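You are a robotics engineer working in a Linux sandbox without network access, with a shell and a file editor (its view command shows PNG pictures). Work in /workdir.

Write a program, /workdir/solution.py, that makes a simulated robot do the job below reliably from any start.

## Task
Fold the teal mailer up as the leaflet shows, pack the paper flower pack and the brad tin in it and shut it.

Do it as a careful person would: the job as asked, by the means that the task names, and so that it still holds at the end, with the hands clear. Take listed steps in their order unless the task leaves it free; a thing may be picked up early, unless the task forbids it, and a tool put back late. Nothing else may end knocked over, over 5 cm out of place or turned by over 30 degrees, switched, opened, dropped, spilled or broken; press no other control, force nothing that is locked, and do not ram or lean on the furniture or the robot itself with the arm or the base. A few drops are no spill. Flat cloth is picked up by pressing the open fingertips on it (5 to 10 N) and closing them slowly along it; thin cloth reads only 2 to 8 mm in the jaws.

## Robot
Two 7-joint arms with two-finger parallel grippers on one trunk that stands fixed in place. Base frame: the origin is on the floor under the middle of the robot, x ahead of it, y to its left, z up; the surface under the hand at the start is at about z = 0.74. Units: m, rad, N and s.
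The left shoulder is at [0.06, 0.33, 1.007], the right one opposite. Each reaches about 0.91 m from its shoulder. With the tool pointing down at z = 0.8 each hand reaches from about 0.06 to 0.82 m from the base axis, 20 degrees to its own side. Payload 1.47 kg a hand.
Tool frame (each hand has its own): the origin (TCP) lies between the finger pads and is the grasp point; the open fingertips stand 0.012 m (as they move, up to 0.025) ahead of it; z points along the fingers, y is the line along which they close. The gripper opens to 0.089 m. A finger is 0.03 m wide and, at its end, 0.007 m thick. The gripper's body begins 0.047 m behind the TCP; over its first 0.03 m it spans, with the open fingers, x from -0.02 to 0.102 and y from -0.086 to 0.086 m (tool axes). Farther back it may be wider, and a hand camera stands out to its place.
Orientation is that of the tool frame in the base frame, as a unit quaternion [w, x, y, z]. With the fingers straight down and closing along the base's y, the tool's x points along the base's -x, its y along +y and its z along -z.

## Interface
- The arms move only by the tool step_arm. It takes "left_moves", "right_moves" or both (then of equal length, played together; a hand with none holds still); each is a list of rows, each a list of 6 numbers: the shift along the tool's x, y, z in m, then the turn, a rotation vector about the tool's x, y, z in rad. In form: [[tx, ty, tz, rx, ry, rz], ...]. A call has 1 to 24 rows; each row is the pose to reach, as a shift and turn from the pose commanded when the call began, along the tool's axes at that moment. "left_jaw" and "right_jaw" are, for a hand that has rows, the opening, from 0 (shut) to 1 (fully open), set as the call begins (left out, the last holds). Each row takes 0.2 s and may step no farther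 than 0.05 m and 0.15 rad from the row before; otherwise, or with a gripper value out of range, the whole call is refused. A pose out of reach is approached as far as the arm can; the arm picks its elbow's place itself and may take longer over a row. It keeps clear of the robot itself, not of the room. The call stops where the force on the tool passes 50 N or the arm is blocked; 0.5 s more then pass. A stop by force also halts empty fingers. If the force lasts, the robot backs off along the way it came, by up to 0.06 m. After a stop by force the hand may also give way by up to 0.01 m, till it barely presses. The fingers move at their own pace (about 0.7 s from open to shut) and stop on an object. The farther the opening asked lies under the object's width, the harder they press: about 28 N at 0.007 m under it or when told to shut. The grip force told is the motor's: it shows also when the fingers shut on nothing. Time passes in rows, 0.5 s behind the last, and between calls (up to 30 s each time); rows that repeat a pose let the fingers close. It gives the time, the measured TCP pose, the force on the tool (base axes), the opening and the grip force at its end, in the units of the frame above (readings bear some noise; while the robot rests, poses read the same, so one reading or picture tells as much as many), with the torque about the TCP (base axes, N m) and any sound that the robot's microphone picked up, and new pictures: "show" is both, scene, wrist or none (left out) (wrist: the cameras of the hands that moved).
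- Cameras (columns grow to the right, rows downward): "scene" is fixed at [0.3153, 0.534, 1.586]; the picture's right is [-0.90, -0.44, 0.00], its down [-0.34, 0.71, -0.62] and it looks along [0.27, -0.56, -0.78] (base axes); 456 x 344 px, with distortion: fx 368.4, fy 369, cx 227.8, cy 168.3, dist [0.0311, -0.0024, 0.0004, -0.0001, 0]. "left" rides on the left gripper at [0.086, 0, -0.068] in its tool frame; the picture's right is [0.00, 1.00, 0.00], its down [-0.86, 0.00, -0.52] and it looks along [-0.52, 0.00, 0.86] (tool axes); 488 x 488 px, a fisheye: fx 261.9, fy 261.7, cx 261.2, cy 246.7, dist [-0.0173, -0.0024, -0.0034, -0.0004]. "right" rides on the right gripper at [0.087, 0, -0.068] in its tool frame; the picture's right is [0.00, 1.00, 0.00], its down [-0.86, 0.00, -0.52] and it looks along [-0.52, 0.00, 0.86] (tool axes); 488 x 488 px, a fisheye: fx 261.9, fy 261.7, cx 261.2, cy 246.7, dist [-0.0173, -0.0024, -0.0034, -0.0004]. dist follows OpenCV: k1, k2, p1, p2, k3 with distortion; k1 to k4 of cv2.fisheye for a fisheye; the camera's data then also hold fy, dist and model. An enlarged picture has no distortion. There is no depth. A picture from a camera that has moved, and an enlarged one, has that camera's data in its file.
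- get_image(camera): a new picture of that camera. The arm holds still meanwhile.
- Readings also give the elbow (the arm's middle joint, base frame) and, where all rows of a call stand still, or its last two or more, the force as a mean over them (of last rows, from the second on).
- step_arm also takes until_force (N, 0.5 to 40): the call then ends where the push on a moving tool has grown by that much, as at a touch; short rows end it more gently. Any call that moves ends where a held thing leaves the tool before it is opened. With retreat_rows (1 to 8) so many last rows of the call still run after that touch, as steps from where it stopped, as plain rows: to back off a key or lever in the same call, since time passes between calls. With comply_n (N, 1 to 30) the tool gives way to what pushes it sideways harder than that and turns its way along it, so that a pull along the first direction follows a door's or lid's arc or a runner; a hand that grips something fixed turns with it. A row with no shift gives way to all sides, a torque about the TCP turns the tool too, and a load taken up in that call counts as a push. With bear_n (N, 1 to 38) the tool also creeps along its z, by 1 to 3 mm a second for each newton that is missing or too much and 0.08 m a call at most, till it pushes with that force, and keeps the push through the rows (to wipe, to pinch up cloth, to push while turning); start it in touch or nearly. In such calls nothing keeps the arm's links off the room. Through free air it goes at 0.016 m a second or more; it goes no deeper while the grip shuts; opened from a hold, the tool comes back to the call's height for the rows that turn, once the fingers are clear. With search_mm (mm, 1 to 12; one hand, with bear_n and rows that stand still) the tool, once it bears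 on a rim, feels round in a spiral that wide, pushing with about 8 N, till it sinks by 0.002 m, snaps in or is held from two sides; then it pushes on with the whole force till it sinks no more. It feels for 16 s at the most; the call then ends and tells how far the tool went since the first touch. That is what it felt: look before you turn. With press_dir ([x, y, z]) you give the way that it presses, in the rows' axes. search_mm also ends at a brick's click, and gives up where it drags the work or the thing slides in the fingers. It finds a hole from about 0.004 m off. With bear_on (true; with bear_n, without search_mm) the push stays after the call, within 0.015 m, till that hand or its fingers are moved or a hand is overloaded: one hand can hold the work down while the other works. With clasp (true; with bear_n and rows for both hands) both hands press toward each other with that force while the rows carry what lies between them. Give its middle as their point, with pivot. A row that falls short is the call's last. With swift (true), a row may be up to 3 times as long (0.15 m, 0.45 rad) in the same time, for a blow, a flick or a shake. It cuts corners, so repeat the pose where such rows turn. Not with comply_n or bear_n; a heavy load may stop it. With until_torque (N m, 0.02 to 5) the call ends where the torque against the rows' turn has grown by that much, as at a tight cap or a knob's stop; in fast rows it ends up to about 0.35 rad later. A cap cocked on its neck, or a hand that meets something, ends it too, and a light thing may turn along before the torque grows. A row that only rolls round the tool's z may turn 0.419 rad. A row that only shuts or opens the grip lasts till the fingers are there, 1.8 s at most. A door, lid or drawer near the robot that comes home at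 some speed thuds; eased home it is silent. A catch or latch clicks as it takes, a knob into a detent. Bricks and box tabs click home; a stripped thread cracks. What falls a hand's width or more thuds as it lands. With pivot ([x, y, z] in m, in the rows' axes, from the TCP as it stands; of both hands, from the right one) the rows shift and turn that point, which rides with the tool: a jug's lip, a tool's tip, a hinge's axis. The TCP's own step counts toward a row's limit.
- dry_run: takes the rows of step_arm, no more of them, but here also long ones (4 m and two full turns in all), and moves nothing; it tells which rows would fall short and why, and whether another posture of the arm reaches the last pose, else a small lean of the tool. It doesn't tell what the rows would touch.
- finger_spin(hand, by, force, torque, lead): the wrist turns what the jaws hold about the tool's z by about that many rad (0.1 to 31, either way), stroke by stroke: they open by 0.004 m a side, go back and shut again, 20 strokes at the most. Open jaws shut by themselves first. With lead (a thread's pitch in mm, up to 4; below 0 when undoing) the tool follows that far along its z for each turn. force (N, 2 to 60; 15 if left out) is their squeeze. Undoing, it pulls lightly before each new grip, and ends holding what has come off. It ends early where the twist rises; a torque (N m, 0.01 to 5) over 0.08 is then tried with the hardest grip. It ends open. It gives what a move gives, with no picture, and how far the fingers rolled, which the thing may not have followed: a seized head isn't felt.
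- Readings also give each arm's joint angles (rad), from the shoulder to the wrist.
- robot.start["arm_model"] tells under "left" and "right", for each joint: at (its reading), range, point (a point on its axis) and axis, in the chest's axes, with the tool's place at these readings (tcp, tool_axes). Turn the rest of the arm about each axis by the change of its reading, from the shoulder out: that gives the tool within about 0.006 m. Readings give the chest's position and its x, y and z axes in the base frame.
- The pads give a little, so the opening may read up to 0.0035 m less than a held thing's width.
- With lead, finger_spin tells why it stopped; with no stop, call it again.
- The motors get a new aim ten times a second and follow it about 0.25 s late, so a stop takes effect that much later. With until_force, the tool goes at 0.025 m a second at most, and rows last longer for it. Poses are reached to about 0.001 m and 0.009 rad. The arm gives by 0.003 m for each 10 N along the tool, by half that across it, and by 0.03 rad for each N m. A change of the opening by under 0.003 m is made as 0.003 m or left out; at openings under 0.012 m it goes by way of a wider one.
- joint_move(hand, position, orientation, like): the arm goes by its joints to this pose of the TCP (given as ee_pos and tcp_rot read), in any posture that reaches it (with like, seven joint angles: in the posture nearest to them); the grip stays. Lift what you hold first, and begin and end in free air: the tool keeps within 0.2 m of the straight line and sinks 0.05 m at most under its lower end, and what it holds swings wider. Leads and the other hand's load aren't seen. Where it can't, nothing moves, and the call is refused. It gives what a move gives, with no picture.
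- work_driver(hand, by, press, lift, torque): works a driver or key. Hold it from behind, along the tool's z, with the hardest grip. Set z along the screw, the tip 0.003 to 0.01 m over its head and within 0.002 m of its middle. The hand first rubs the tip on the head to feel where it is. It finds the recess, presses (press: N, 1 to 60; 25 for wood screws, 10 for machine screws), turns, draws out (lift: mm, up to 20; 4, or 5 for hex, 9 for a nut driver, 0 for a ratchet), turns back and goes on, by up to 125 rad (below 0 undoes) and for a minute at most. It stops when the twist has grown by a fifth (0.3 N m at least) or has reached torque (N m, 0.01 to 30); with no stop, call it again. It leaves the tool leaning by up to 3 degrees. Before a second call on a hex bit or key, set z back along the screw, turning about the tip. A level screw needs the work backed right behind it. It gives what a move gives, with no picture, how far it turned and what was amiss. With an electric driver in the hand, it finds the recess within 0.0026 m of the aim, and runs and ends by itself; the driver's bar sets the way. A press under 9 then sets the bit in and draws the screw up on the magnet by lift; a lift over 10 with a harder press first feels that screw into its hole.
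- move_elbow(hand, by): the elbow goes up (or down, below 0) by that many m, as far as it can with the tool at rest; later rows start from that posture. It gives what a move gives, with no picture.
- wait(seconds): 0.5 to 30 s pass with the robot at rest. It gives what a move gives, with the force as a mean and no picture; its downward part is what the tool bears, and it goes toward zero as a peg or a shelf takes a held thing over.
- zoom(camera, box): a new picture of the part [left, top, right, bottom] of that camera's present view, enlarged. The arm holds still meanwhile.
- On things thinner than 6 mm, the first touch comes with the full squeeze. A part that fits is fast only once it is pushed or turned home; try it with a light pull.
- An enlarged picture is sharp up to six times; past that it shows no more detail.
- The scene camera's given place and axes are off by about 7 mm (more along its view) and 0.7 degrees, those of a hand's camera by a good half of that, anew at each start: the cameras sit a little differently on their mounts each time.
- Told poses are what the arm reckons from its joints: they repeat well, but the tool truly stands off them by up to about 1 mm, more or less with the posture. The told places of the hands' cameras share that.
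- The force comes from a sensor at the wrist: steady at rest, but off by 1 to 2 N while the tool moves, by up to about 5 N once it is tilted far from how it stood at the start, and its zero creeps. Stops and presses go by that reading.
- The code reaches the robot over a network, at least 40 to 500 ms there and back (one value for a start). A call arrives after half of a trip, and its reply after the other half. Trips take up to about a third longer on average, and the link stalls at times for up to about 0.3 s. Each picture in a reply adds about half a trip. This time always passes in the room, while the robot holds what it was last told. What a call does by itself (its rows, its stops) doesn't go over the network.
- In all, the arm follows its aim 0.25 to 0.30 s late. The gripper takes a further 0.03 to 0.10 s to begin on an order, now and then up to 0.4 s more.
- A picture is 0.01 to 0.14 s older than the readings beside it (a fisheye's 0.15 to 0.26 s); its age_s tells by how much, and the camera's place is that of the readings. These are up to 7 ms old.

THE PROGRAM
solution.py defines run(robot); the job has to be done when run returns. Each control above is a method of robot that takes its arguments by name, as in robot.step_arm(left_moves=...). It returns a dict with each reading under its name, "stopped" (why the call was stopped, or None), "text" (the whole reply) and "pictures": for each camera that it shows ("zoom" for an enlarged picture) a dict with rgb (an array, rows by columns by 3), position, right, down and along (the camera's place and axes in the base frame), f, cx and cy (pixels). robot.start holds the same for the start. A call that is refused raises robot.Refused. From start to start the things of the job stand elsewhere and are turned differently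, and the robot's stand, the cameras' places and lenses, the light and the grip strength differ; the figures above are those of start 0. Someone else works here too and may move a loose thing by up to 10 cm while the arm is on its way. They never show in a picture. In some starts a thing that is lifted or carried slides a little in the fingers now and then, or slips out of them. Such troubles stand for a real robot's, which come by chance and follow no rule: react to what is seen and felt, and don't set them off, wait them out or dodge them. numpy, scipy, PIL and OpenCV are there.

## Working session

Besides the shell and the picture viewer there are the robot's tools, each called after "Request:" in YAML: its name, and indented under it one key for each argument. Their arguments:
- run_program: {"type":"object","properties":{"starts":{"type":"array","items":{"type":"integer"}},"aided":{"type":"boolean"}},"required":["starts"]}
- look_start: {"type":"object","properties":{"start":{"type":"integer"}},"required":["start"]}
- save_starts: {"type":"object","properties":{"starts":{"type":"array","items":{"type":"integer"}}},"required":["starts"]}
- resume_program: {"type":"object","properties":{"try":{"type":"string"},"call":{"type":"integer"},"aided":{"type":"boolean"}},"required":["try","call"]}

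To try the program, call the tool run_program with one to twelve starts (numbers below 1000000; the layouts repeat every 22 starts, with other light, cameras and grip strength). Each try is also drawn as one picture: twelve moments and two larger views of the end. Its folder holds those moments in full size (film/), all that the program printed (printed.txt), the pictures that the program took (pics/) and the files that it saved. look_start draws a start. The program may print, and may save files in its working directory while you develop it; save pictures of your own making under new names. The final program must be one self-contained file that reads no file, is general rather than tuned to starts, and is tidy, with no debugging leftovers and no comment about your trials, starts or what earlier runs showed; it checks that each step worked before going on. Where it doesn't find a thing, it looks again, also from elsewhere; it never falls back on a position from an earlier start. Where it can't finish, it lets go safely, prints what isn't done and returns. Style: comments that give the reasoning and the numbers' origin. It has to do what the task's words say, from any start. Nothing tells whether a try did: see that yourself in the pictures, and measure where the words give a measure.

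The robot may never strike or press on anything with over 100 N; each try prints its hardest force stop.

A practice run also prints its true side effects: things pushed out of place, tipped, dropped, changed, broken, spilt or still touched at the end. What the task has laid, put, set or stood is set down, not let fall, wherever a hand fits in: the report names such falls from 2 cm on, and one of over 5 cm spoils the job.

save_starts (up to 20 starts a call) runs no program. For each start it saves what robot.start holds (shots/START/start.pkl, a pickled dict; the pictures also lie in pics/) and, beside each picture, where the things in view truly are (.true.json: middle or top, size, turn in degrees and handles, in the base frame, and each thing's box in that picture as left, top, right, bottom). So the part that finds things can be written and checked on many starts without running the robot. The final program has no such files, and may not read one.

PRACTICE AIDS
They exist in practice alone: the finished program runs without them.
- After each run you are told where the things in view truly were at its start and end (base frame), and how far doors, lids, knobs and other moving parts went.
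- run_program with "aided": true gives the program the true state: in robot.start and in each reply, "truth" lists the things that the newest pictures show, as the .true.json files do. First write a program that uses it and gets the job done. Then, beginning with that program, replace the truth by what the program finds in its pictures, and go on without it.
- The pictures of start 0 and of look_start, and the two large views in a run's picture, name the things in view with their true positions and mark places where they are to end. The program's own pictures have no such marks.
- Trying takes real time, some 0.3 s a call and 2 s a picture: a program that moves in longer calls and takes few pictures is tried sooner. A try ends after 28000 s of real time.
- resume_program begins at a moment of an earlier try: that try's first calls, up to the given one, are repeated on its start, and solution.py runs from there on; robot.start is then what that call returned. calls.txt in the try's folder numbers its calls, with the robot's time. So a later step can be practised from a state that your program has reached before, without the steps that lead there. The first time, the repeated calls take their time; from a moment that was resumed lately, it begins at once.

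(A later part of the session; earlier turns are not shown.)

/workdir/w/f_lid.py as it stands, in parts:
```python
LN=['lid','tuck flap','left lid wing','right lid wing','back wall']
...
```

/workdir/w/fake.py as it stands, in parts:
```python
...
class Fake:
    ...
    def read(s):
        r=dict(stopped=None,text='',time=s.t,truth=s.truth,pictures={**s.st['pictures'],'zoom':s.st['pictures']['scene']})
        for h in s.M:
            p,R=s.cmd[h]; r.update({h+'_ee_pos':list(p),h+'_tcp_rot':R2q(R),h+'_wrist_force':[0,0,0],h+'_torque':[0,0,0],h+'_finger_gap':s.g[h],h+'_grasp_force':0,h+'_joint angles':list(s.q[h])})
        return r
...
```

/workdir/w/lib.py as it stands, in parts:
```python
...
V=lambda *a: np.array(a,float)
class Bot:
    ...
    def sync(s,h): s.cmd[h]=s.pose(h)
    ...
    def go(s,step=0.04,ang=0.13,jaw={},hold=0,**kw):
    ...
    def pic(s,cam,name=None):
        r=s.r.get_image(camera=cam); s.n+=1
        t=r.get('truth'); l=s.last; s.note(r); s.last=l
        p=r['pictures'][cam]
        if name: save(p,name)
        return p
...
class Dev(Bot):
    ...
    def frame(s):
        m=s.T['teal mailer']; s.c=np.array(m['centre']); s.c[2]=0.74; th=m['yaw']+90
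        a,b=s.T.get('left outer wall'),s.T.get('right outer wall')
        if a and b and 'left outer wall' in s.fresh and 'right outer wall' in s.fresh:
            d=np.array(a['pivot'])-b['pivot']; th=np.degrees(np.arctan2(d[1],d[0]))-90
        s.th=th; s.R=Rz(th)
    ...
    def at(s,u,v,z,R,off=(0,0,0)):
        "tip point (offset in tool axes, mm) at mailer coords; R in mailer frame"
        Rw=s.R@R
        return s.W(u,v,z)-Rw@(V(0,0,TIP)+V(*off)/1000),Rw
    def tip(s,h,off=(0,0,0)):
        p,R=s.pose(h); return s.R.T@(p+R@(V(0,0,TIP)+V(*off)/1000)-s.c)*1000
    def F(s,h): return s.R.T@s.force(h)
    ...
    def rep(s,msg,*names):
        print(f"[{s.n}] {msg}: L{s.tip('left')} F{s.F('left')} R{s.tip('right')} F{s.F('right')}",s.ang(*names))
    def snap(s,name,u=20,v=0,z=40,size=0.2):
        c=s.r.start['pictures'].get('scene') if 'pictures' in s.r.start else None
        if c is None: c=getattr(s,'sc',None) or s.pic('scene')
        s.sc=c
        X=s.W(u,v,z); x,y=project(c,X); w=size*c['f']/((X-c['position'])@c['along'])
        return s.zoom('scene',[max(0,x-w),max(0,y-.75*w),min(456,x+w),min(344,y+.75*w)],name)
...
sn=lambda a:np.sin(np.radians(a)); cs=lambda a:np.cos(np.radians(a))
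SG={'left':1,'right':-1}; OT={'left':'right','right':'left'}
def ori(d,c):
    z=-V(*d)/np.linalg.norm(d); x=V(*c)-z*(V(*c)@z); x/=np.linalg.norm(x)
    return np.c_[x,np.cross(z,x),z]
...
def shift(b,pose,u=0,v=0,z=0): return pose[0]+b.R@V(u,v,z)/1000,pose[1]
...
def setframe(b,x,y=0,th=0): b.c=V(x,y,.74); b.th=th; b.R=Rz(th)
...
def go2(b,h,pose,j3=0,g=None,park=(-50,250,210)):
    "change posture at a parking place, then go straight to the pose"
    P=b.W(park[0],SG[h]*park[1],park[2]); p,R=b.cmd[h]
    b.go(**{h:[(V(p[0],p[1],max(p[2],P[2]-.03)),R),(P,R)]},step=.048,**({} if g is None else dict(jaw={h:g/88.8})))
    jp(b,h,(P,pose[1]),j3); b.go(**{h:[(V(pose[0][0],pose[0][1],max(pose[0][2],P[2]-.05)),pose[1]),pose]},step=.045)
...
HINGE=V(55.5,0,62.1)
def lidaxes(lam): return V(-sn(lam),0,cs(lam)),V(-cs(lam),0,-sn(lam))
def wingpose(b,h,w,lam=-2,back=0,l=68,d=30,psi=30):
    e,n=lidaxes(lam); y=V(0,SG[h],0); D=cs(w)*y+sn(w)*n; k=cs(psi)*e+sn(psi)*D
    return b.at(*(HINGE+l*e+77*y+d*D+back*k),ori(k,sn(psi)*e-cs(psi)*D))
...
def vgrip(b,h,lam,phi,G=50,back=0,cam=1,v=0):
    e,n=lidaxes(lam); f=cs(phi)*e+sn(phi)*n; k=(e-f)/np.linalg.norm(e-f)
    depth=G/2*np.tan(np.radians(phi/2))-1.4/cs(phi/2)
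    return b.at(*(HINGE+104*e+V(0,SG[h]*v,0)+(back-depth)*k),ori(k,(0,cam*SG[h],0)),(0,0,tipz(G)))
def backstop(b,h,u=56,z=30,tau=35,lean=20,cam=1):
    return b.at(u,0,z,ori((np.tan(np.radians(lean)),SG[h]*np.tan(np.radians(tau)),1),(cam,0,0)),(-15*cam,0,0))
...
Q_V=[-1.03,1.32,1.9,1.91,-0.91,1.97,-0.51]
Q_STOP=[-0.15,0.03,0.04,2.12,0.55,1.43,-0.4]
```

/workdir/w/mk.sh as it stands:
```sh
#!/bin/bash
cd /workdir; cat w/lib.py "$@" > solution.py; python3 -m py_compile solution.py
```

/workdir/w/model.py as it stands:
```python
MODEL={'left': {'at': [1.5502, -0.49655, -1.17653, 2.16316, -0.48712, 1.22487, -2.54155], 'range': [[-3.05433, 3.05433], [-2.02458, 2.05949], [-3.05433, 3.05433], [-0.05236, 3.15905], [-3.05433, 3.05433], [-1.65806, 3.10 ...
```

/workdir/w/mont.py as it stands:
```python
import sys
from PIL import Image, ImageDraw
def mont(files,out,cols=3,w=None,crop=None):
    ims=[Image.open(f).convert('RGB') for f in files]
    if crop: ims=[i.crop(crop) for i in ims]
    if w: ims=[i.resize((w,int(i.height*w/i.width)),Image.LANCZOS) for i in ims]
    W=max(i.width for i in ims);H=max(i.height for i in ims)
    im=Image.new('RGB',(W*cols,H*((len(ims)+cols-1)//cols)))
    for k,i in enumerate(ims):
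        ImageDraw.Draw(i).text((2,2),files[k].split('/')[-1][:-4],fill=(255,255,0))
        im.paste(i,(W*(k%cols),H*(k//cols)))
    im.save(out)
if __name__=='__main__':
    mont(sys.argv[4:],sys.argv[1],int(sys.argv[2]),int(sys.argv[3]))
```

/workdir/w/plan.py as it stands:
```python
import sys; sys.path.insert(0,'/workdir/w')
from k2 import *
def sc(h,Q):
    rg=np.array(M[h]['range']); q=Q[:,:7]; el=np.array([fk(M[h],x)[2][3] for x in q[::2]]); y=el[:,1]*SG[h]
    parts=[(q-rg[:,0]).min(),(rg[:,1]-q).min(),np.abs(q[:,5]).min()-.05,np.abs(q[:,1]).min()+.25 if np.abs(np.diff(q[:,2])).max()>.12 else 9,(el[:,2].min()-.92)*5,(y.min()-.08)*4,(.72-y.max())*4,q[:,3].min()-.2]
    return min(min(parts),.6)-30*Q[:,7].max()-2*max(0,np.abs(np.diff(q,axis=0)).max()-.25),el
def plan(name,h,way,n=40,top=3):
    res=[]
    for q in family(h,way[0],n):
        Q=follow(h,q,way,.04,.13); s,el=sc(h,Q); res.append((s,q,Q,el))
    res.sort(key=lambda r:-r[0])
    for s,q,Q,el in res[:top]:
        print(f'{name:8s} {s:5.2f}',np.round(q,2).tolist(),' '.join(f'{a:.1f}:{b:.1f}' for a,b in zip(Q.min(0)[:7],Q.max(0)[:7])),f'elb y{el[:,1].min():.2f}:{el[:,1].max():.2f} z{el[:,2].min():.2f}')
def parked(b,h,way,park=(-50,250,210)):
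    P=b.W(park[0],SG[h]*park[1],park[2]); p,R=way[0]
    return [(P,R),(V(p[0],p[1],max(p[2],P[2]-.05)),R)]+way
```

Request:
resume_program:
  try: "039_start13"
  call: 194
  aided: true

```text
start 13: the program ran to its end; ended at 407 s after 32 calls; force stops 0; side effects: mailer right dust is still touched; mailer left dust is still touched; picture: runs/040_start13/film.png
truly, at the start (base frame, m): teal mailer middle [0.536, -0.007, 0.741], turned -84.0 degrees; paper flower pack middle [0.558, 0.322, 0.749], turned 82.0 degrees; teal mailer inside top [0.54, -0.007, 0.743], turned -84.0 degrees; brad tin middle [0.56, -0.358, 0.749], turned 81.0 degrees; teal mailer left inner wall middle [0.516, 0.178, 0.741], turned to 0.0 degrees (shut 90.0, open 0.0); teal mailer left wall top middle [0.519, 0.145, 0.741], turned to 0.0 degrees (shut 90.0, open 0.0); teal mailer right inner wall middle [0.556, -0.192, 0.741], turned to 0.0 degrees (shut 90.0, open 0.0); teal mailer right wall top middle [0.552, -0.159, 0.741], turned to 0.0 degrees (shut 90.0, open 0.0); teal mailer left outer wall middle [0.523, 0.111, 0.741], turned to -0.0 degrees (shut 90.0, open 0.0); teal mailer right front ear middle [0.465, -0.124, 0.741], turned to -0.0 degrees (shut 90.0, open 0.0); teal mailer left front ear middle [0.442, 0.092, 0.741], turned to -0.0 degrees (shut 90.0, open 0.0); teal mailer right outer wall middle [0.549, -0.125, 0.741], turned to -0.0 degrees (shut 90.0, open 0.0); teal mailer left back ear middle [0.606, 0.11, 0.741], turned to 0.0 degrees (shut 90.0, open 0.0); teal mailer right back ear middle [0.63, -0.106, 0.741], turned to 0.0 degrees (shut 90.0, open 0.0); teal mailer front wall middle [0.453, -0.016, 0.741], turned to 0.0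 degrees (shut 90.0, open 0.0); teal mailer left lid wing middle [0.691, 0.11, 0.741], turned to 0.0 degrees (shut 90.0, open 0.0)
truly, at the end (base frame, m): teal mailer middle [0.44, 0.004, 0.742], turned -90.0 degrees; paper flower pack middle [0.558, 0.322, 0.749], turned 82.0 degrees; teal mailer inside top [0.444, 0.004, 0.743], turned -90.0 degrees; brad tin middle [0.56, -0.358, 0.749], turned 81.0 degrees; teal mailer left lid wing middle [0.456, 0.082, 0.845], turned to 86.9 degrees (shut 90.0, open 0.0); teal mailer right lid wing middle [0.455, -0.074, 0.845], turned to 86.1 degrees (shut 90.0, open 0.0); teal mailer right wall top middle [0.44, -0.081, 0.803], turned to 84.3 degrees (shut 90.0, open 0.0); teal mailer left wall top middle [0.441, 0.089, 0.803], turned to 81.6 degrees (shut 90.0, open 0.0); teal mailer right front ear middle [0.41, -0.081, 0.771], turned to 89.5 degrees (shut 90.0, open 0.0); teal mailer left front ear middle [0.41, 0.09, 0.771], turned to 89.5 degrees (shut 90.0, open 0.0); teal mailer right inner wall middle [0.44, -0.077, 0.774], turned to 95.0 degrees (shut 90.0, open 0.0); teal mailer left inner wall middle [0.44, 0.086, 0.774], turned to 97.6 degrees (shut 90.0, open 0.0); teal mailer right outer wall middle [0.44, -0.084, 0.773], turned to 89.6 degrees (shut 90.0, open 0.0); teal mailer left outer wall middle [0.44, 0.093, 0.773], turned to 89.6 degrees (shut 90.0, open 0.0); teal mailer right back ear middle [0.469, -0.081, 0.77], turned to 89.5 degrees (shut 90.0, open 0.0); teal mailer left back ear middle [0.47, 0.089, 0.77], turned to 89.5 degrees (shut 90.0, open 0.0)
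truly, parts that move: teal mailer left inner wall turns from 90 (shut) to 0 (open) degrees: 0 at the start, 0 to 108.2 on the way, 97.6 at the end; teal mailer left wall top turns from 90 (shut) to 0 (open) degrees: 0 at the start, 0 to 99.4 on the way, 81.6 at the end; teal mailer right inner wall turns from 90 (shut) to 0 (open) degrees: 0 at the start, 0 to 96.2 on the way, 95 at the end; teal mailer right wall top turns from 90 (shut) to 0 (open) degrees: 0 at the start, 0 to 84.6 on the way, 84.3 at the end; teal mailer left outer wall turns from 90 (shut) to 0 (open) degrees: -0 at the start, -0 to 90.3 on the way, 89.6 at the end; teal mailer right front ear turns from 90 (shut) to 0 (open) degrees: -0 at the start, -0 to 89.5 on the way, 89.5 at the end; teal mailer left front ear turns from 90 (shut) to 0 (open) degrees: -0 at the start, -0 to 90.1 on the way, 89.5 at the end; teal mailer right outer wall turns from 90 (shut) to 0 (open) degrees: -0 at the start, -0 to 90.3 on the way, 89.6 at the end
[0.496, 0.004, 0.74] 0.0
[6] wing: L[ 58.1 106.7 129.8] F[0.2 0.4 0.1] R[  -1.  -201.   150.1] F[ 0.3 -0.2  0.2] L=-0 TF=0 LLW=0 RLW=0 BW=89 | M [0. 0. 2.] 0 t1
[12] flap: L[ 58.2 106.9 129.8] F[-0.1  0.2  0.1] R[ 60.1 -49.5 194.5] F[ 0.4 -0.1  0.2] L=-0 TF=-0 LLW=0 RLW=0 BW=89 | M [0. 0. 2.] 0 t1
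[13] 100: L[ 58.3 106.9 129.8] F[ 0.5 -1.6  0.6] R[ 31.8 -49.7 163.2] F[-0.1  0.2  3.9] L=-0 TF=99 LLW=1 RLW=0 BW=89? | M [3. 0. 2.] 0 t0
[16] creased: L[ 58.2 106.8 129.8] F[0.  0.4 0.1] R[  17.7 -104.5  199.8] F[ 0.4 -0.4 -0.1] L=-1 TF=50 LLW=-0 RLW=0 BW=90 | M [2. 0. 2.] 0 t0
[22] wings: L[ 58.1 107.2 129.8] F[0.2 1.4 0.1] R[  57.7 -107.   130.1] F[ 0.6 -1.2  0.1] L=-1 TF=50 LLW=0 RLW=-0 BW=90? | M [1. 1. 2.] 0 t1
[24] 92: L[ 28.7  76.6 131.2] F[0.2 1.9 0. ] R[ 27.5 -76.3 131.5] F[ 0.4 -1.6  0.4] L=-0 TF=50 LLW=92 RLW=91 BW=90? | M [0. 1. 3.] -1 t1
[25] 25: L[ -0.1  76.  111.9] F[ 0.3  1.9 -0.2] R[  0.5 -76.3 112.2] F[ 1.5 -2.2  2.2] L=23 TF=50 LLW=92 RLW=92 BW=90? | M [3. 0. 2.] 0 t0
[27] 48: L[-15.1  76.4  85.7] F[ 0.   1.1 -0.2] R[-14.6 -76.4  86.4] F[ 1.9 -1.   4.1] L=47 TF=50 LLW=92 RLW=92 BW=90? | M [3. 0. 1.] 0 t0
[28] open: L[-15.   75.9  85.7] F[0.2 1.  0.5] R[-15.6 -75.6  85. ] F[ 0.4 -1.3 -0.1] L=47? TF=50? LLW=87 RLW=86 BW=90? | M [3. 0. 2.] 0 t0
[30] out: L[-68.6  75.6  96.6] F[ 0.1  1.  -0.5] R[-69.  -75.6  96.7] F[ 0.8 -1.   0.1] L=47? TF=50? LLW=87 RLW=86 BW=90? | M [-56.   0.   2.] 0 t0
   TEXT 32 ['3.42 times; it has an f, cx and cy of its own']
```

```bash
cd /workdir
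python3 w/mont.py w/a.png 2 450 runs/040_start13/{b,d,e,f}.png
```

```text
(no output)
```

View /workdir/w/a.png

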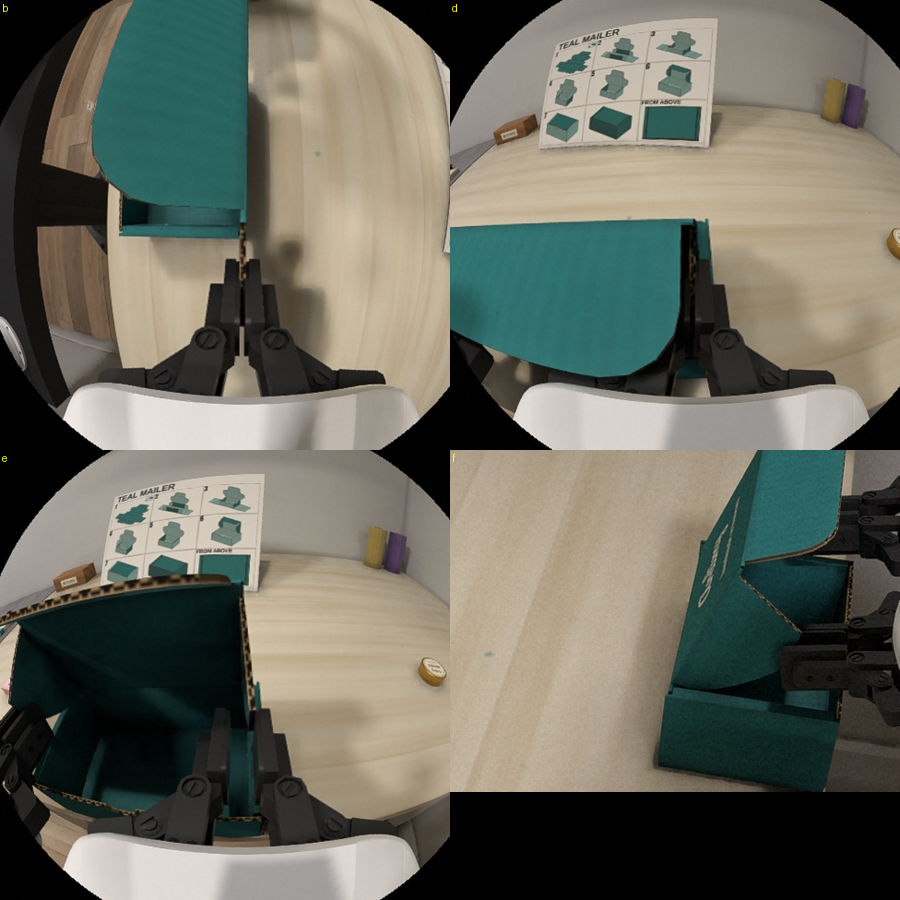

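```bash
cd /workdir; cat > w/f_shut.py <<'E'
def release(b):
    P=lambda h,back,out,z=0: shift(b,wingpose(b,h,92,48,back),0,SG[h]*out,z)
    both=lambda A,**k: b.go(left=[P('left',*a) for a in A],right=[P('right',*a) for a in A],**k)
    both([(0,3)]*2,jaw={'left':22/88.8,'right':22/88.8}); b.rep('open',*LN)
    both([(42,3),(42,50),(0,150,80)],step=.012); b.pic('right','e'); b.rep('out',*LN)
def shut(b):
    h,o='right','left'; G=50
    go2(b,o,backstop(b,o,90,130),Q_STOP,0); b.go(left=[backstop(b,o,80),backstop(b,o,57)],step=.015); b.pic(o,'a'); b.rep('stop',*LN)
    go2(b,h,vgrip(b,h,40,50,back=45,cam=-1),Q_V,G); b.pic(h,'b'); b.rep('over',*LN)
    for path in (((40,50),(44,70)),((44,80),(44,90)),((44,100),(44,112)),((50,112),(56,112)),((62,112),(68,110))):
        b.go(right=[vgrip(b,h,*a,cam=-1) for a in path],step=.005); b.rep(path[-1],*LN); print(b.last[h+'_finger_gap'])
    b.pic(h,'c'); b.snap('f',0,0,80,.15)
    b.go(right=[vgrip(b,h,68,110,back=55,cam=-1)],step=.01); b.pic(h,'d'); b.rep('off',*LN)
E
cat > w/e22.py <<'E'
def run(robot):
    b=Dev(robot); b.M=MODEL; setframe(b,.496,.004)
    release(b); b.frame(); shut(b)
E
sh w/mk.sh w/model.py w/f_lid.py w/f_shut.py w/e22.py
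```

```text
(no output)
```

Request:
resume_program:
  try: "040_start13"
  call: 221
  aided: true

```text
start 13: the program ran to its end; ended at 444 s after 22 calls; force stops 0; side effects: mailer lid is still touched; mailer flap is still touched; picture: runs/041_start13/film.png
truly, at the start (base frame, m): teal mailer middle [0.536, -0.007, 0.741], turned -84.0 degrees; paper flower pack middle [0.558, 0.322, 0.749], turned 82.0 degrees; teal mailer inside top [0.54, -0.007, 0.743], turned -84.0 degrees; brad tin middle [0.56, -0.358, 0.749], turned 81.0 degrees; teal mailer left inner wall middle [0.516, 0.178, 0.741], turned to 0.0 degrees (shut 90.0, open 0.0); teal mailer left wall top middle [0.519, 0.145, 0.741], turned to 0.0 degrees (shut 90.0, open 0.0); teal mailer right inner wall middle [0.556, -0.192, 0.741], turned to 0.0 degrees (shut 90.0, open 0.0); teal mailer right wall top middle [0.552, -0.159, 0.741], turned to 0.0 degrees (shut 90.0, open 0.0); teal mailer left outer wall middle [0.523, 0.111, 0.741], turned to -0.0 degrees (shut 90.0, open 0.0); teal mailer right front ear middle [0.465, -0.124, 0.741], turned to -0.0 degrees (shut 90.0, open 0.0); teal mailer left front ear middle [0.442, 0.092, 0.741], turned to -0.0 degrees (shut 90.0, open 0.0); teal mailer right outer wall middle [0.549, -0.125, 0.741], turned to -0.0 degrees (shut 90.0, open 0.0); teal mailer left back ear middle [0.606, 0.11, 0.741], turned to 0.0 degrees (shut 90.0, open 0.0); teal mailer right back ear middle [0.63, -0.106, 0.741], turned to 0.0 degrees (shut 90.0, open 0.0); teal mailer front wall middle [0.453, -0.016, 0.741], turned to 0.0 degrees (shut 90.0, open 0.0); teal mailer left lid wing middle [0.691, 0.11, 0.741], turned to 0.0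 degrees (shut 90.0, open 0.0)
truly, at the end (base frame, m): teal mailer middle [0.446, 0.013, 0.765], turned -93.0 degrees; paper flower pack middle [0.558, 0.322, 0.749], turned 82.0 degrees; brad tin middle [0.56, -0.358, 0.749], turned 81.0 degrees; teal mailer lid middle [0.458, 0.013, 0.88], turned to 18.3 degrees (shut 90.0, open 0.0); teal mailer tuck flap middle [0.412, 0.015, 0.906], turned to 102.2 degrees (shut 90.0, open 0.0); teal mailer right lid wing middle [0.439, -0.079, 0.872], turned to 47.1 degrees (shut 90.0, open 0.0); teal mailer back wall middle [0.491, 0.011, 0.806], turned to 91.1 degrees (shut 90.0, open 0.0); teal mailer left lid wing middle [0.446, 0.104, 0.871], turned to 54.2 degrees (shut 90.0, open 0.0); teal mailer front wall middle [0.387, 0.016, 0.784], turned to 89.5 degrees (shut 90.0, open 0.0); teal mailer left wall top middle [0.438, 0.099, 0.824], turned to 95.0 degrees (shut 90.0, open 0.0); teal mailer right inner wall middle [0.436, -0.068, 0.796], turned to 85.3 degrees (shut 90.0, open 0.0); teal mailer right outer wall middle [0.436, -0.075, 0.796], turned to 89.6 degrees (shut 90.0, open 0.0); teal mailer left inner wall middle [0.444, 0.095, 0.795], turned to 85.3 degrees (shut 90.0, open 0.0); teal mailer right front ear middle [0.406, -0.07, 0.788], turned to 89.5 degrees (shut 90.0, open 0.0); teal mailer left outer wall middle [0.444, 0.102, 0.795], turned to 89.6 degrees (shut 90.0, open 0.0); teal mailer left front ear middle [0.415, 0.1, 0.787], turned to 89.5 degrees (shut 90.0, open 0.0)
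truly, parts that move: teal mailer left inner wall turns from 90 (shut) to 0 (open) degrees: 0 at the start, 0 to 97.8 on the way, 85.3 at the end; teal mailer left wall top turns from 90 (shut) to 0 (open) degrees: 0 at the start, 0 to 96 on the way, 95 at the end; teal mailer right inner wall turns from 90 (shut) to 0 (open) degrees: 0 at the start, 0 to 95.5 on the way, 85.3 at the end; teal mailer right wall top turns from 90 (shut) to 0 (open) degrees: 0 at the start, 0 to 84.4 on the way, 84.3 at the end; teal mailer left outer wall turns from 90 (shut) to 0 (open) degrees: -0 at the start, -0 to 89.6 on the way, 89.6 at the end; teal mailer right front ear turns from 90 (shut) to 0 (open) degrees: -0 at the start, -0 to 89.5 on the way, 89.5 at the end; teal mailer left front ear turns from 90 (shut) to 0 (open) degrees: -0 at the start, -0 to 89.5 on the way, 89.5 at the end; teal mailer right outer wall turns from 90 (shut) to 0 (open) degrees: -0 at the start, -0 to 89.6 on the way, 89.6 at the end
[1] open: L[-14.9  78.7  84.7] F[ 0.1  0.  -0.4] R[-17.7 -78.8  79.3] F[ 0.4 -0.4  0.2] L=18 TF=50? LLW=71 RLW=68 | M [3. 1. 1.] -3 t0
[3] out: L[-14.5 226.1 165.3] F[ 0.   0.2 -0.3] R[ -15.2 -226.6  159.4] F[ 0.6 -0.2 -0.2] L=18? TF=50 LLW=71 RLW=68 | M [3. 1. 1.] -3 t0
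[8] stop: L[71.6 -2.6 26.5] F[-0.   0.5  0. ] R[  -7.7 -227.8  159.7] F[ 0.5 -0.4 -0.1] L=18 TF=50? LLW=71 RLW=68 BW=91 | M [0. 0. 1.] -0 t0
   SHORT right hand out of reach, approached as far as the arm can: row 6 (row 6: the arm would meet the other arm; short by 0.012 m and 0.0 rad)
[12] over: L[71.5 -2.  26.4] F[-0.   0.2  0.1] R[ -0.9 -11.1 172.2] F[0.6 0.2 0.3] L=18 TF=50 LLW=71 RLW=68 BW=91 | M [0. 0. 1.] -0 t0
[13] (44, 70): L[71.3 -2.2 26.5] F[0.1 0.1 0.3] R[-20.3   0.5 123.6] F[1.7 1.  6.7] L=25 TF=106 LLW=73 RLW=68 BW=91 | M [-23.4   8.    1. ] -0 t0
0.0508
[14] (44, 90): L[71.4 -2.1 26.5] F[-0.   0.3  0. ] R[-18.1   0.2 113.5] F[-0.3  0.4  3.7] L=24 TF=119 LLW=71 RLW=66 BW=91 | M [-22.3   7.    1. ] -0 t0
0.0504
[15] (44, 112): L[71.4 -2.2 26.4] F[0.1 0.1 0. ] R[-11.1  -0.3 102.3] F[0.1 0.3 3.7] L=24 TF=125 LLW=70 RLW=52 BW=91 | M [-19.3   7.1   2. ] 1 t0
0.0508
[16] (56, 112): L[71.4 -2.  26.5] F[-0.1  0.1  0.1] R[-14.6   0.1  92. ] F[3.4 0.2 8.7] L=24 TF=118 LLW=67 RLW=51 BW=91 | M [-26.4   7.8   1. ] -0 t0
0.052
   off right 16.8
[17] (68, 110): L[71.3 -2.2 26.5] F[-0.   0.2  0. ] R[-14.2   0.9  86.8] F[ 9.3 -4.7 27.5] L=26 TF=108 LLW=64 RLW=48 BW=91 | M [-34.4   7.5   2. ] -0 t0
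0.0544
   TEXT 20 ['3.42 times; it has an f, cx and cy of its own']
[22] off: L[71.5 -2.1 26.4] F[-0.   0.3  0.2] R[-51.5  -1.2 117.7] F[ 0.7 -0.4 -0.6] L=18 TF=103 LLW=54 RLW=47 BW=91 | M [-54.3   5.6  25. ] -0 t11
```

```bash
cd /workdir
cat >> w/lib.py <<'E'
def slant(h,fwd,out,cam): return ori((np.tan(np.radians(fwd)),SG[h]*np.tan(np.radians(out)),1),cam)
def presser(b,h,lam,l=48,up=0,v=5,cam=1):
    "closed tip's robot-side corner on the lid"
    e,n=lidaxes(lam); R=slant(h,0,25,(0,cam*SG[h],0)); k=np.sign(R[0,1])
    return b.at(*(HINGE+l*e-1.4*n+V(0,SG[h]*v,up)),R,(-11*cam,-k*5*min(1,(90-lam)/15),0))
def pusher(b,h,lam,phi,r=42,off=0,v=10,cam=-1):
    e,n=lidaxes(lam); f=cs(phi)*e+sn(phi)*n; m=sn(phi)*e-cs(phi)*n
    return b.at(*(HINGE+104*e+r*f+(1.4+off+5)*m+V(0,SG[h]*v,0)),slant(h,-40,0,(0,cam*SG[h],0)),(0,0,-4))
E
cat > w/k5.py <<'E'
import sys; sys.path.insert(0,'/workdir/w')
from plan import *
b=F(float(sys.argv[1]))
for cam in (1,-1):
    h='right'
    way=[presser(b,h,48,up=60,cam=cam)]+[presser(b,h,l,cam=cam) for l in (48,90)]+[presser(b,h,90,85,cam=cam)]
    plan(f'press{cam}',h,parked(b,h,way),top=3)
    h='left'
    way=[pusher(b,h,48,50,off=30,cam=cam)]+[pusher(b,h,*a,cam=cam) for a in ((48,50),(48,112),(66,110))]
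    plan(f'push{cam}',h,parked(b,h,way),top=3)
E
python3 w/k5.py .495
```

```text
press1    0.54 [0.62, -0.29, -0.6, 2.4, 0.33, 0.99, 1.43] 0.6:0.9 -0.3:0.4 -0.6:-0.3 2.0:2.4 0.3:0.9 0.6:1.0 1.4:1.6 elb y-0.38:-0.23 z1.26
press1    0.48 [0.34, -0.25, -0.33, 2.39, 0.42, 1.02, 1.36] 0.3:0.6 -0.3:0.3 -0.3:-0.0 2.0:2.4 0.4:0.8 0.5:1.0 1.4:1.6 elb y-0.35:-0.25 z1.27
press1    0.47 [1.47, -1.04, -1.24, 2.37, -0.62, 1.12, 2.2] 1.5:2.5 -1.0:-0.8 -1.9:-1.2 2.0:2.4 -0.8:-0.6 0.5:1.1 2.2:2.6 elb y-0.58:-0.44 z1.17
push1     0.34 [-1.13, 0.94, 2.02, 2.62, 1.53, -1.28, 0.19] -1.1:0.2 0.6:0.9 1.1:2.0 2.1:2.6 1.4:1.6 -1.3:-1.2 0.2:0.8 elb y0.24:0.51 z1.17
push1     0.29 [1.01, -0.32, -0.37, 2.57, 2.01, -0.55, -0.04] 1.0:1.3 -0.3:0.5 -0.4:-0.1 2.1:2.6 1.9:2.1 -0.8:-0.6 -0.0:0.7 elb y0.15:0.38 z1.24
push1     0.29 [0.41, -0.28, 0.13, 2.5, 2.32, -0.42, -0.35] 0.3:0.6 -0.3:0.6 0.1:0.7 2.1:2.5 1.6:2.3 -0.9:-0.4 -0.3:0.8 elb y0.19:0.34 z1.23
press-1   0.55 [0.68, -0.31, -0.65, 2.4, 0.3, 0.99, -1.69] 0.7:0.9 -0.3:0.4 -0.7:-0.4 2.0:2.4 0.3:0.9 0.6:1.0 -1.8:-1.6 elb y-0.39:-0.23 z1.26
press-1   0.51 [-2.3, 0.35, 2.34, 2.4, 0.22, 0.97, -1.62] -2.3:-2.0 -0.4:0.4 2.3:2.5 2.0:2.4 0.2:1.0 0.7:1.0 -1.8:-1.6 elb y-0.41:-0.21 z1.26
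press-1   0.49 [0.37, -0.25, -0.36, 2.39, 0.41, 1.02, -1.78] 0.4:0.6 -0.3:0.3 -0.4:-0.1 2.0:2.4 0.4:0.8 0.5:1.0 -1.8:-1.5 elb y-0.36:-0.25 z1.27
push-1    0.36 [-1.73, 1.26, 2.12, 2.8, -1.63, 1.19, -0.28] -1.7:-0.4 0.6:1.3 1.4:2.1 2.4:2.8 -1.8:-1.5 1.1:1.2 -0.3:0.6 elb y0.36:0.60 z1.12
push-1    0.36 [1.46, -1.34, -1.04, 2.8, -1.66, 1.28, -0.29] 1.5:2.7 -1.3:-0.8 -1.7:-1.0 2.4:2.8 -1.8:-1.6 1.2:1.3 -0.3:0.5 elb y0.38:0.61 z1.10
push-1    0.35 [-1.52, 1.64, 2.08, 2.81, -1.78, 1.59, -0.33] -1.5:-0.5 1.2:1.6 1.6:2.1 2.4:2.8 -2.0:-1.8 1.6:1.7 -0.3:0.4 elb y0.42:0.62 z1.01
```

```bash
cd /workdir; python3 - <<'E'
s=open('w/lib.py').read()
s=s.replace("R=slant(h,0,25,(0,cam*SG[h],0))","R=slant(h,0,0,(0,cam*SG[h],0))").replace("R,(-11*cam,-k*5","R,(0,-k*5")
s+="Q_PRESS=[0.62,-0.29,-0.6,2.4,0.33,0.99,1.43]\n"
open('w/lib.py','w').write(s)
E
cat > w/k5.py <<'E'
import sys; sys.path.insert(0,'/workdir/w')
from plan import *
b=F(float(sys.argv[1]))
h='right'
way=[presser(b,h,48,up=60)]+[presser(b,h,l) for l in (48,90)]+[presser(b,h,90,85)]
plan(f'press',h,parked(b,h,way),top=4)
h='left'
P=lambda back,out,z=0: shift(b,wingpose(b,h,88,48,back),0,SG[h]*out,z)
way=[wingpose(b,h,0,back=70),wingpose(b,h,0)]+[wingpose(b,h,w) for w in (23,46,70,92)]+[wingpose(b,h,92,l) for l in (15,30,48)]+[P(42,3),P(42,50),P(42,50,70),pusher(b,h,48,50,off=30)]+[pusher(b,h,*a) for a in ((48,50),(48,112),(66,110))]
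plan(f'push',h,parked(b,h,way),top=3)
E
python3 w/k5.py .495
cat > w/f_shut.py <<'E'
def shut(b):
    P=lambda h,back,out,z=0: shift(b,wingpose(b,h,88,48,back),0,SG[h]*out,z)
    def letgo(h):
        b.go(**{h:[P(h,0,3)]*2},jaw={h:22/88.8}); b.rep('open',*LN)
        b.go(**{h:[P(h,42,3),P(h,42,50),P(h,42,50,70)]},step=.012); b.pic(h); b.rep('out',*LN)
    h,o='right','left'
    b.go(left=[P(o,0,0)],right=[P(h,0,0)]); b.sync(h)
    letgo(h); b.sync(h)
    go2(b,h,presser(b,h,48,up=30),Q_PRESS,0); b.pic(h,'a'); b.rep('over',*LN)
    b.go(right=[presser(b,h,48)],step=.005); b.rep('on',*LN)
    letgo(o); b.sync(o)
    b.go(left=[pusher(b,o,48,50,off=30)],jaw={o:0}); b.pic(o,'b'); b.rep('over',*LN)
    for path in (((48,50),(48,70)),((48,80),(48,90)),((48,100),(48,112)),((52,112),(56,112)),((60,112,40),(66,110,32))):
        b.go(left=[pusher(b,o,*a) for a in path],right=[presser(b,h,a[0]) for a in path],step=.005); b.rep(path[-1],*LN)
    b.pic(o,'c'); b.snap('f',0,0,80,.15)
    b.go(left=[pusher(b,o,66,110,32,off=30),shift(b,pusher(b,o,66,110,32,off=30),0,120,60)],step=.02); b.pic(o); b.rep('off',*LN)
    b.go(right=[presser(b,h,l) for l in (72,78,84)],step=.003); b.rep(84,*LN)
    b.go(right=[presser(b,h,90,up=15),presser(b,h,90,88,up=15),presser(b,h,90,88,up=-2)],step=.004); b.rep(90,*LN)
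    b.go(right=[presser(b,h,90,88,up=80)],step=.02); b.r.wait(seconds=5); b.pic(h,'d'); b.rep('end',*LN); b.snap('g',0,0,50,.15)
E
cat > w/e22.py <<'E'
def run(robot):
    b=Dev(robot); b.M=MODEL; setframe(b,.496,.004)
    for h in SG: b.cmd[h]=wingpose(b,h,92,48)
    shut(b)
E
sh w/mk.sh w/model.py w/f_lid.py w/f_shut.py w/e22.py
```

```text
press     0.60 [0.09, -0.24, 0.1, 2.34, 0.03, 1.04, 1.75] 0.1:0.4 -0.2:0.4 0.1:0.3 1.7:2.3 -0.2:0.0 0.8:1.1 1.8:2.4 elb y-0.33:-0.26 z1.25
press     0.60 [-0.16, -0.25, 0.34, 2.34, 0.1, 1.04, 1.7] -0.2:0.2 -0.3:0.5 0.3:0.6 1.7:2.3 -0.3:0.1 0.8:1.1 1.7:2.5 elb y-0.31:-0.28 z1.25
press     0.58 [0.51, -0.25, -0.29, 2.34, -0.08, 1.04, 1.84] 0.5:0.8 -0.2:0.4 -0.3:-0.1 1.7:2.3 -0.1:0.1 0.8:1.1 1.8:2.2 elb y-0.35:-0.23 z1.25
press     0.46 [0.87, -0.29, -0.62, 2.34, -0.19, 1.05, 1.94] 0.9:1.1 -0.3:0.5 -0.6:-0.4 1.7:2.3 -0.2:0.3 0.8:1.1 1.9:2.1 elb y-0.38:-0.20 z1.25
push     -0.14 [-1.43, -0.6, 1.16, 2.3, 1.0, 1.52, -2.25] -1.9:-0.4 -1.8:-0.5 1.2:2.2 1.9:2.8 1.0:2.5 -0.0:1.5 -2.2:-0.2 elb y0.08:0.19 z0.91
push     -0.16 [-1.4, 1.77, 2.01, 2.29, -1.08, 1.63, -0.6] -1.4:-0.4 0.8:1.8 1.2:2.0 1.9:3.0 -2.7:-1.1 1.2:2.0 -0.6:2.4 elb y0.38:0.61 z0.97
push     -0.21 [1.72, -1.73, -1.15, 2.29, -1.05, 1.59, -0.61] 1.7:2.7 -1.7:-0.7 -1.9:-1.1 1.9:3.0 -2.6:-1.1 1.1:2.0 -0.6:2.5 elb y0.37:0.61 z0.98
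```

Request:
resume_program:
  try: "040_start13"
  call: 221
  aided: true

```text
start 13: the program ran to its end; ended at 458 s after 30 calls; force stops 0; side effects: none; picture: runs/042_start13/film.png
truly, at the start (base frame, m): teal mailer middle [0.536, -0.007, 0.741], turned -84.0 degrees; paper flower pack middle [0.558, 0.322, 0.749], turned 82.0 degrees; teal mailer inside top [0.54, -0.007, 0.743], turned -84.0 degrees; brad tin middle [0.56, -0.358, 0.749], turned 81.0 degrees; teal mailer left inner wall middle [0.516, 0.178, 0.741], turned to 0.0 degrees (shut 90.0, open 0.0); teal mailer left wall top middle [0.519, 0.145, 0.741], turned to 0.0 degrees (shut 90.0, open 0.0); teal mailer right inner wall middle [0.556, -0.192, 0.741], turned to 0.0 degrees (shut 90.0, open 0.0); teal mailer right wall top middle [0.552, -0.159, 0.741], turned to 0.0 degrees (shut 90.0, open 0.0); teal mailer left outer wall middle [0.523, 0.111, 0.741], turned to -0.0 degrees (shut 90.0, open 0.0); teal mailer right front ear middle [0.465, -0.124, 0.741], turned to -0.0 degrees (shut 90.0, open 0.0); teal mailer left front ear middle [0.442, 0.092, 0.741], turned to -0.0 degrees (shut 90.0, open 0.0); teal mailer right outer wall middle [0.549, -0.125, 0.741], turned to -0.0 degrees (shut 90.0, open 0.0); teal mailer left back ear middle [0.606, 0.11, 0.741], turned to 0.0 degrees (shut 90.0, open 0.0); teal mailer right back ear middle [0.63, -0.106, 0.741], turned to 0.0 degrees (shut 90.0, open 0.0); teal mailer front wall middle [0.453, -0.016, 0.741], turned to 0.0 degrees (shut 90.0, open 0.0); teal mailer left lid wing middle [0.691, 0.11, 0.741], turned to 0.0 degrees (shut 90.0, open 0.0)
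truly, at the end (base frame, m): teal mailer middle [0.498, -0.001, 0.741], turned -91.0 degrees; paper flower pack middle [0.558, 0.322, 0.749], turned 82.0 degrees; brad tin middle [0.56, -0.358, 0.749], turned 81.0 degrees; teal mailer lid middle [0.498, -0.001, 0.801], turned to 90.3 degrees (shut 90.0, open 0.0); teal mailer tuck flap middle [0.447, 0.0, 0.773], turned to 89.3 degrees (shut 90.0, open 0.0); teal mailer front wall middle [0.444, 0.0, 0.772], turned to 89.2 degrees (shut 90.0, open 0.0); teal mailer left wall top middle [0.499, 0.084, 0.803], turned to 81.7 degrees (shut 90.0, open 0.0); teal mailer right wall top middle [0.497, -0.086, 0.803], turned to 84.3 degrees (shut 90.0, open 0.0); teal mailer right lid wing middle [0.497, -0.078, 0.779], turned to 88.9 degrees (shut 90.0, open 0.0); teal mailer left lid wing middle [0.5, 0.076, 0.779], turned to 89.0 degrees (shut 90.0, open 0.0); teal mailer left outer wall middle [0.499, 0.087, 0.772], turned to 89.6 degrees (shut 90.0, open 0.0); teal mailer left inner wall middle [0.499, 0.08, 0.774], turned to 97.5 degrees (shut 90.0, open 0.0); teal mailer right front ear middle [0.466, -0.086, 0.771], turned to 89.5 degrees (shut 90.0, open 0.0); teal mailer right inner wall middle [0.497, -0.082, 0.773], turned to 95.1 degrees (shut 90.0, open 0.0); teal mailer back wall middle [0.551, -0.002, 0.772], turned to 91.2 degrees (shut 90.0, open 0.0); teal mailer right outer wall middle [0.497, -0.09, 0.772], turned to 89.6 degrees (shut 90.0, open 0.0)
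truly, parts that move: teal mailer left inner wall turns from 90 (shut) to 0 (open) degrees: 0 at the start, 0 to 97.7 on the way, 97.5 at the end; teal mailer left wall top turns from 90 (shut) to 0 (open) degrees: 0 at the start, 0 to 81.7 on the way, 81.7 at the end; teal mailer right inner wall turns from 90 (shut) to 0 (open) degrees: 0 at the start, 0 to 95.7 on the way, 95.1 at the end; teal mailer right wall top turns from 90 (shut) to 0 (open) degrees: 0 at the start, 0 to 84.4 on the way, 84.3 at the end; teal mailer left outer wall turns from 90 (shut) to 0 (open) degrees: -0 at the start, -0 to 89.6 on the way, 89.6 at the end; teal mailer right front ear turns from 90 (shut) to 0 (open) degrees: -0 at the start, -0 to 89.5 on the way, 89.5 at the end; teal mailer left front ear turns from 90 (shut) to 0 (open) degrees: -0 at the start, -0 to -0 on the way, -0 at the end; teal mailer right outer wall turns from 90 (shut) to 0 (open) degrees: -0 at the start, -0 to 89.6 on the way, 89.6 at the end
[2] open: L[-15.2  77.7  85.8] F[0.4 0.  1.1] R[-18.3 -82.7  79.7] F[ 0.6 -0.5  0.2] L=44 TF=50 LLW=88 RLW=88 BW=91 | M [11. -1.  5.] 0 t3
[4] out: L[-15.4  77.8  85.7] F[0.2 0.  1. ] R[ -56.9 -129.3  160.1] F[ 0.6  0.1 -0.2] L=44 TF=50 LLW=88 RLW=88 BW=91 | M [11. -1.  4.] 0 t3
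[8] over: L[-15.4  77.9  85.6] F[-0.1  0.   1.1] R[ 25.8  -4.8 125.3] F[0.4 0.2 0.5] L=44 TF=50 LLW=88 RLW=88 BW=91 | M [11. -1.  4.] 0 t3
[9] on: L[-16.   78.2  83.3] F[-0.4 -0.1 -4.8] R[ 28.2  -4.3 100.1] F[ 2.  -0.4  7.2] L=46 TF=50 LLW=88 RLW=88 BW=91 | M [8. 0. 2.] 0 t1
[10] open: L[-14.9  81.1  86. ] F[ 0.  -0.1 -0.2] R[26.9 -4.8 97.5] F[ 1.6 -0.4  4.2] L=45 TF=50 LLW=88 RLW=88 BW=91 | M [ 3. -1.  1.] -2 t0
[12] out: L[-56.6 129.  163.7] F[ 0.   0.  -0.2] R[25.6 -4.7 95.7] F[ 1.  -0.2  1.8] L=38 TF=50 LLW=88 RLW=87 BW=91 | M [-9. -3.  1.] -1 t0
[14] over: L[-65.6   9.5 158.9] F[0.1 0.  0. ] R[25.8 -4.7 95.6] F[1.1 0.  1.6] L=36 TF=50 LLW=87 RLW=87 BW=91 | M [-11.  -2.   1.] -1 t0
[15] (48, 70): L[-59.1   9.1 115.7] F[-1.4  0.   2.1] R[25.5 -4.7 95.3] F[ 0.5 -0.2  0.3] L=40 TF=88 LLW=88 RLW=88 BW=91 | M [-11.  -2.   1.] -1 t0
[16] (48, 90): L[-51.8   9.3 103.1] F[-1.6 -0.4  2. ] R[26.1 -4.7 95.9] F[ 1.6 -0.2  1.6] L=44 TF=94 LLW=88 RLW=88 BW=91 | M [-1. -3.  1.] -1 t0
[17] (48, 112): L[-40.3   9.8  92.3] F[-3.  -0.2  2.2] R[25.9 -4.6 95.9] F[ 1.9 -0.1  2. ] L=47 TF=110 LLW=88 RLW=88 BW=91 | M [ 3. -3.  1.] -1 t0
[18] (56, 112): L[-43.3  10.1  78.6] F[-2.3  0.2  1.5] R[22.1 -4.7 90.7] F[3.  0.9 2.1] L=56 TF=110 LLW=88 RLW=88 BW=91 | M [ 4. -2.  1.] -1 t0
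[19] (66, 110, 32): L[-45.9   9.6  70. ] F[-2.8  0.2 -0.1] R[19.1 -5.2 86.5] F[ 2.1 -1.   6.2] L=61 TF=107 LLW=88 RLW=88 BW=91 | M [ 5. -3.  1.] -1 t0
   TEXT 22 ['3.42 times; it has an f, cx and cy of its own']
[24] off: L[-75.4 129.8 132.7] F[-0.2  0.1 -0.1] R[18.9 -5.1 86.1] F[ 1.8 -1.2  6.3] L=62 TF=105 LLW=88 RLW=88 BW=91 | M [ 5. -3.  1.] -1 t0
[25] 84: L[-75.1 129.7 132.8] F[ 0.1  0.  -0.2] R[11.1 -5.3 70.8] F[ 1.9 -0.9  4.8] L=81 TF=98 LLW=89 RLW=89 BW=91 | M [ 2. -4.  1.] -1 t0
[26] 90: L[-75.1 129.8 132.8] F[ 0.2 -0.1 -0.2] R[-32.4  -5.4  62.4] F[ 0.1 -0.4  3.1] L=90 TF=89 LLW=89 RLW=89 BW=91 | M [ 2. -5.  1.] -1 t0
[28] end: L[-75.1 129.7 132.8] F[ 0.1 -0.1 -0.3] R[-32.9  -5.3 143.9] F[ 0.5 -0.2  0.4] L=90 TF=89 LLW=89 RLW=89 BW=91 | M [ 2. -5.  1.] -1 t0
   TEXT 29 ['3.49 times; it has an f, cx and cy of its own']
```

```bash
cd /workdir
cat w/lay.py; python3 w/lay.py 2>&1 | cut -c1-200; python3 - <<'E'
import json
for c in ('scene',):
    for t in json.load(open(f'shots/3/pics/000_{c}.true.json'))['things']:
        if 'pivot' not in t: print(t)
E
```

```text
import sys; sys.path.insert(0,'w')
from lib import *
S=0.3
xs,ys=np.meshgrid(np.arange(1100,250,-1/S),np.arange(600,-600,-1/S),indexing='ij')
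X=np.stack([xs,ys,xs*0+741],-1)/1000
tiles=[]
for s in range(22):
    d=pickle.load(open(f'shots/{s}/start.pkl','rb'))
    out=np.zeros(X.shape,np.uint8); best=np.full(X.shape[:2],-1e9)
    for c,p in d['pictures'].items():
        m=project(p,X).astype(np.float32); im=cv2.remap(p['rgb'],m[...,0],m[...,1],cv2.INTER_LINEAR)
        h,w=p['rgb'].shape[:2]
        ok=(m>2).all(-1)&(m[...,0]<w-3)&(m[...,1]<h-3)&((X-p['position'])@p['along']>0)
        sc=-np.linalg.norm(X-p['position'],axis=-1)
        if c!='scene': ok&=(np.hypot(m[...,0]-261,m[...,1]-247)<270)&(m[...,1]<400)&(im.max(-1)>55)
        else: sc-=1
        sc[~ok]=-1e9; u=sc>best; out[u]=im[u]; best=np.maximum(best,sc)
    for x in (300,400,500,600,700,800,900): out[int((1100-x)*S),::4]=(255,0,0)
    out[::4,int(600*S)]=(255,0,0)
    cv2.putText(out,str(s),(2,16),0,.6,(255,0,0),2); tiles.append(out)
tiles+=[tiles[0]*0]*3
Image.fromarray(np.vstack([np.hstack(tiles[i*5:i*5+5]) for i in range(5)])).save('w/a.png')
{'name': 'teal mailer', 'centre': [0.556, -0.164, 0.741], 'size': [0.176, 0.107, 0.003], 'yaw': -101.0, 'tilt': 0, 'foot_top_z': [0.74, 0.743], 'box': [207, 172, 257, 232]}
{'name': 'paper flower pack', 'centre': [0.634, 0.274, 0.749], 'size': [0.075, 0.046, 0.018], 'yaw': -11.0, 'tilt': 0, 'foot_top_z': [0.74, 0.758], 'box': [168, 88, 192, 106]}
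{'name': 'teal mailer inside', 'top': [0.56, -0.164, 0.743], 'size': [0.132, 0.08], 'yaw': -101.0}
{'name': 'brad tin', 'centre': [0.655, -0.373, 0.749], 'size': [0.049, 0.049, 0.018], 'yaw': 40.0, 'tilt': 0, 'foot_top_z': [0.74, 0.758], 'box': [286, 226, 302, 242]}
```

```bash
cd /workdir; python3 w/mont.py w/a.png 5 380 $(for s in 0 1 2 3 4 5 6 7 8 9 10 11 12 14 15 16 17 18 19 20; do cp shots/$s/pics/000_scene.png /tmp/s$s.png; echo /tmp/s$s.png; done)
```

```text
(no output)
```

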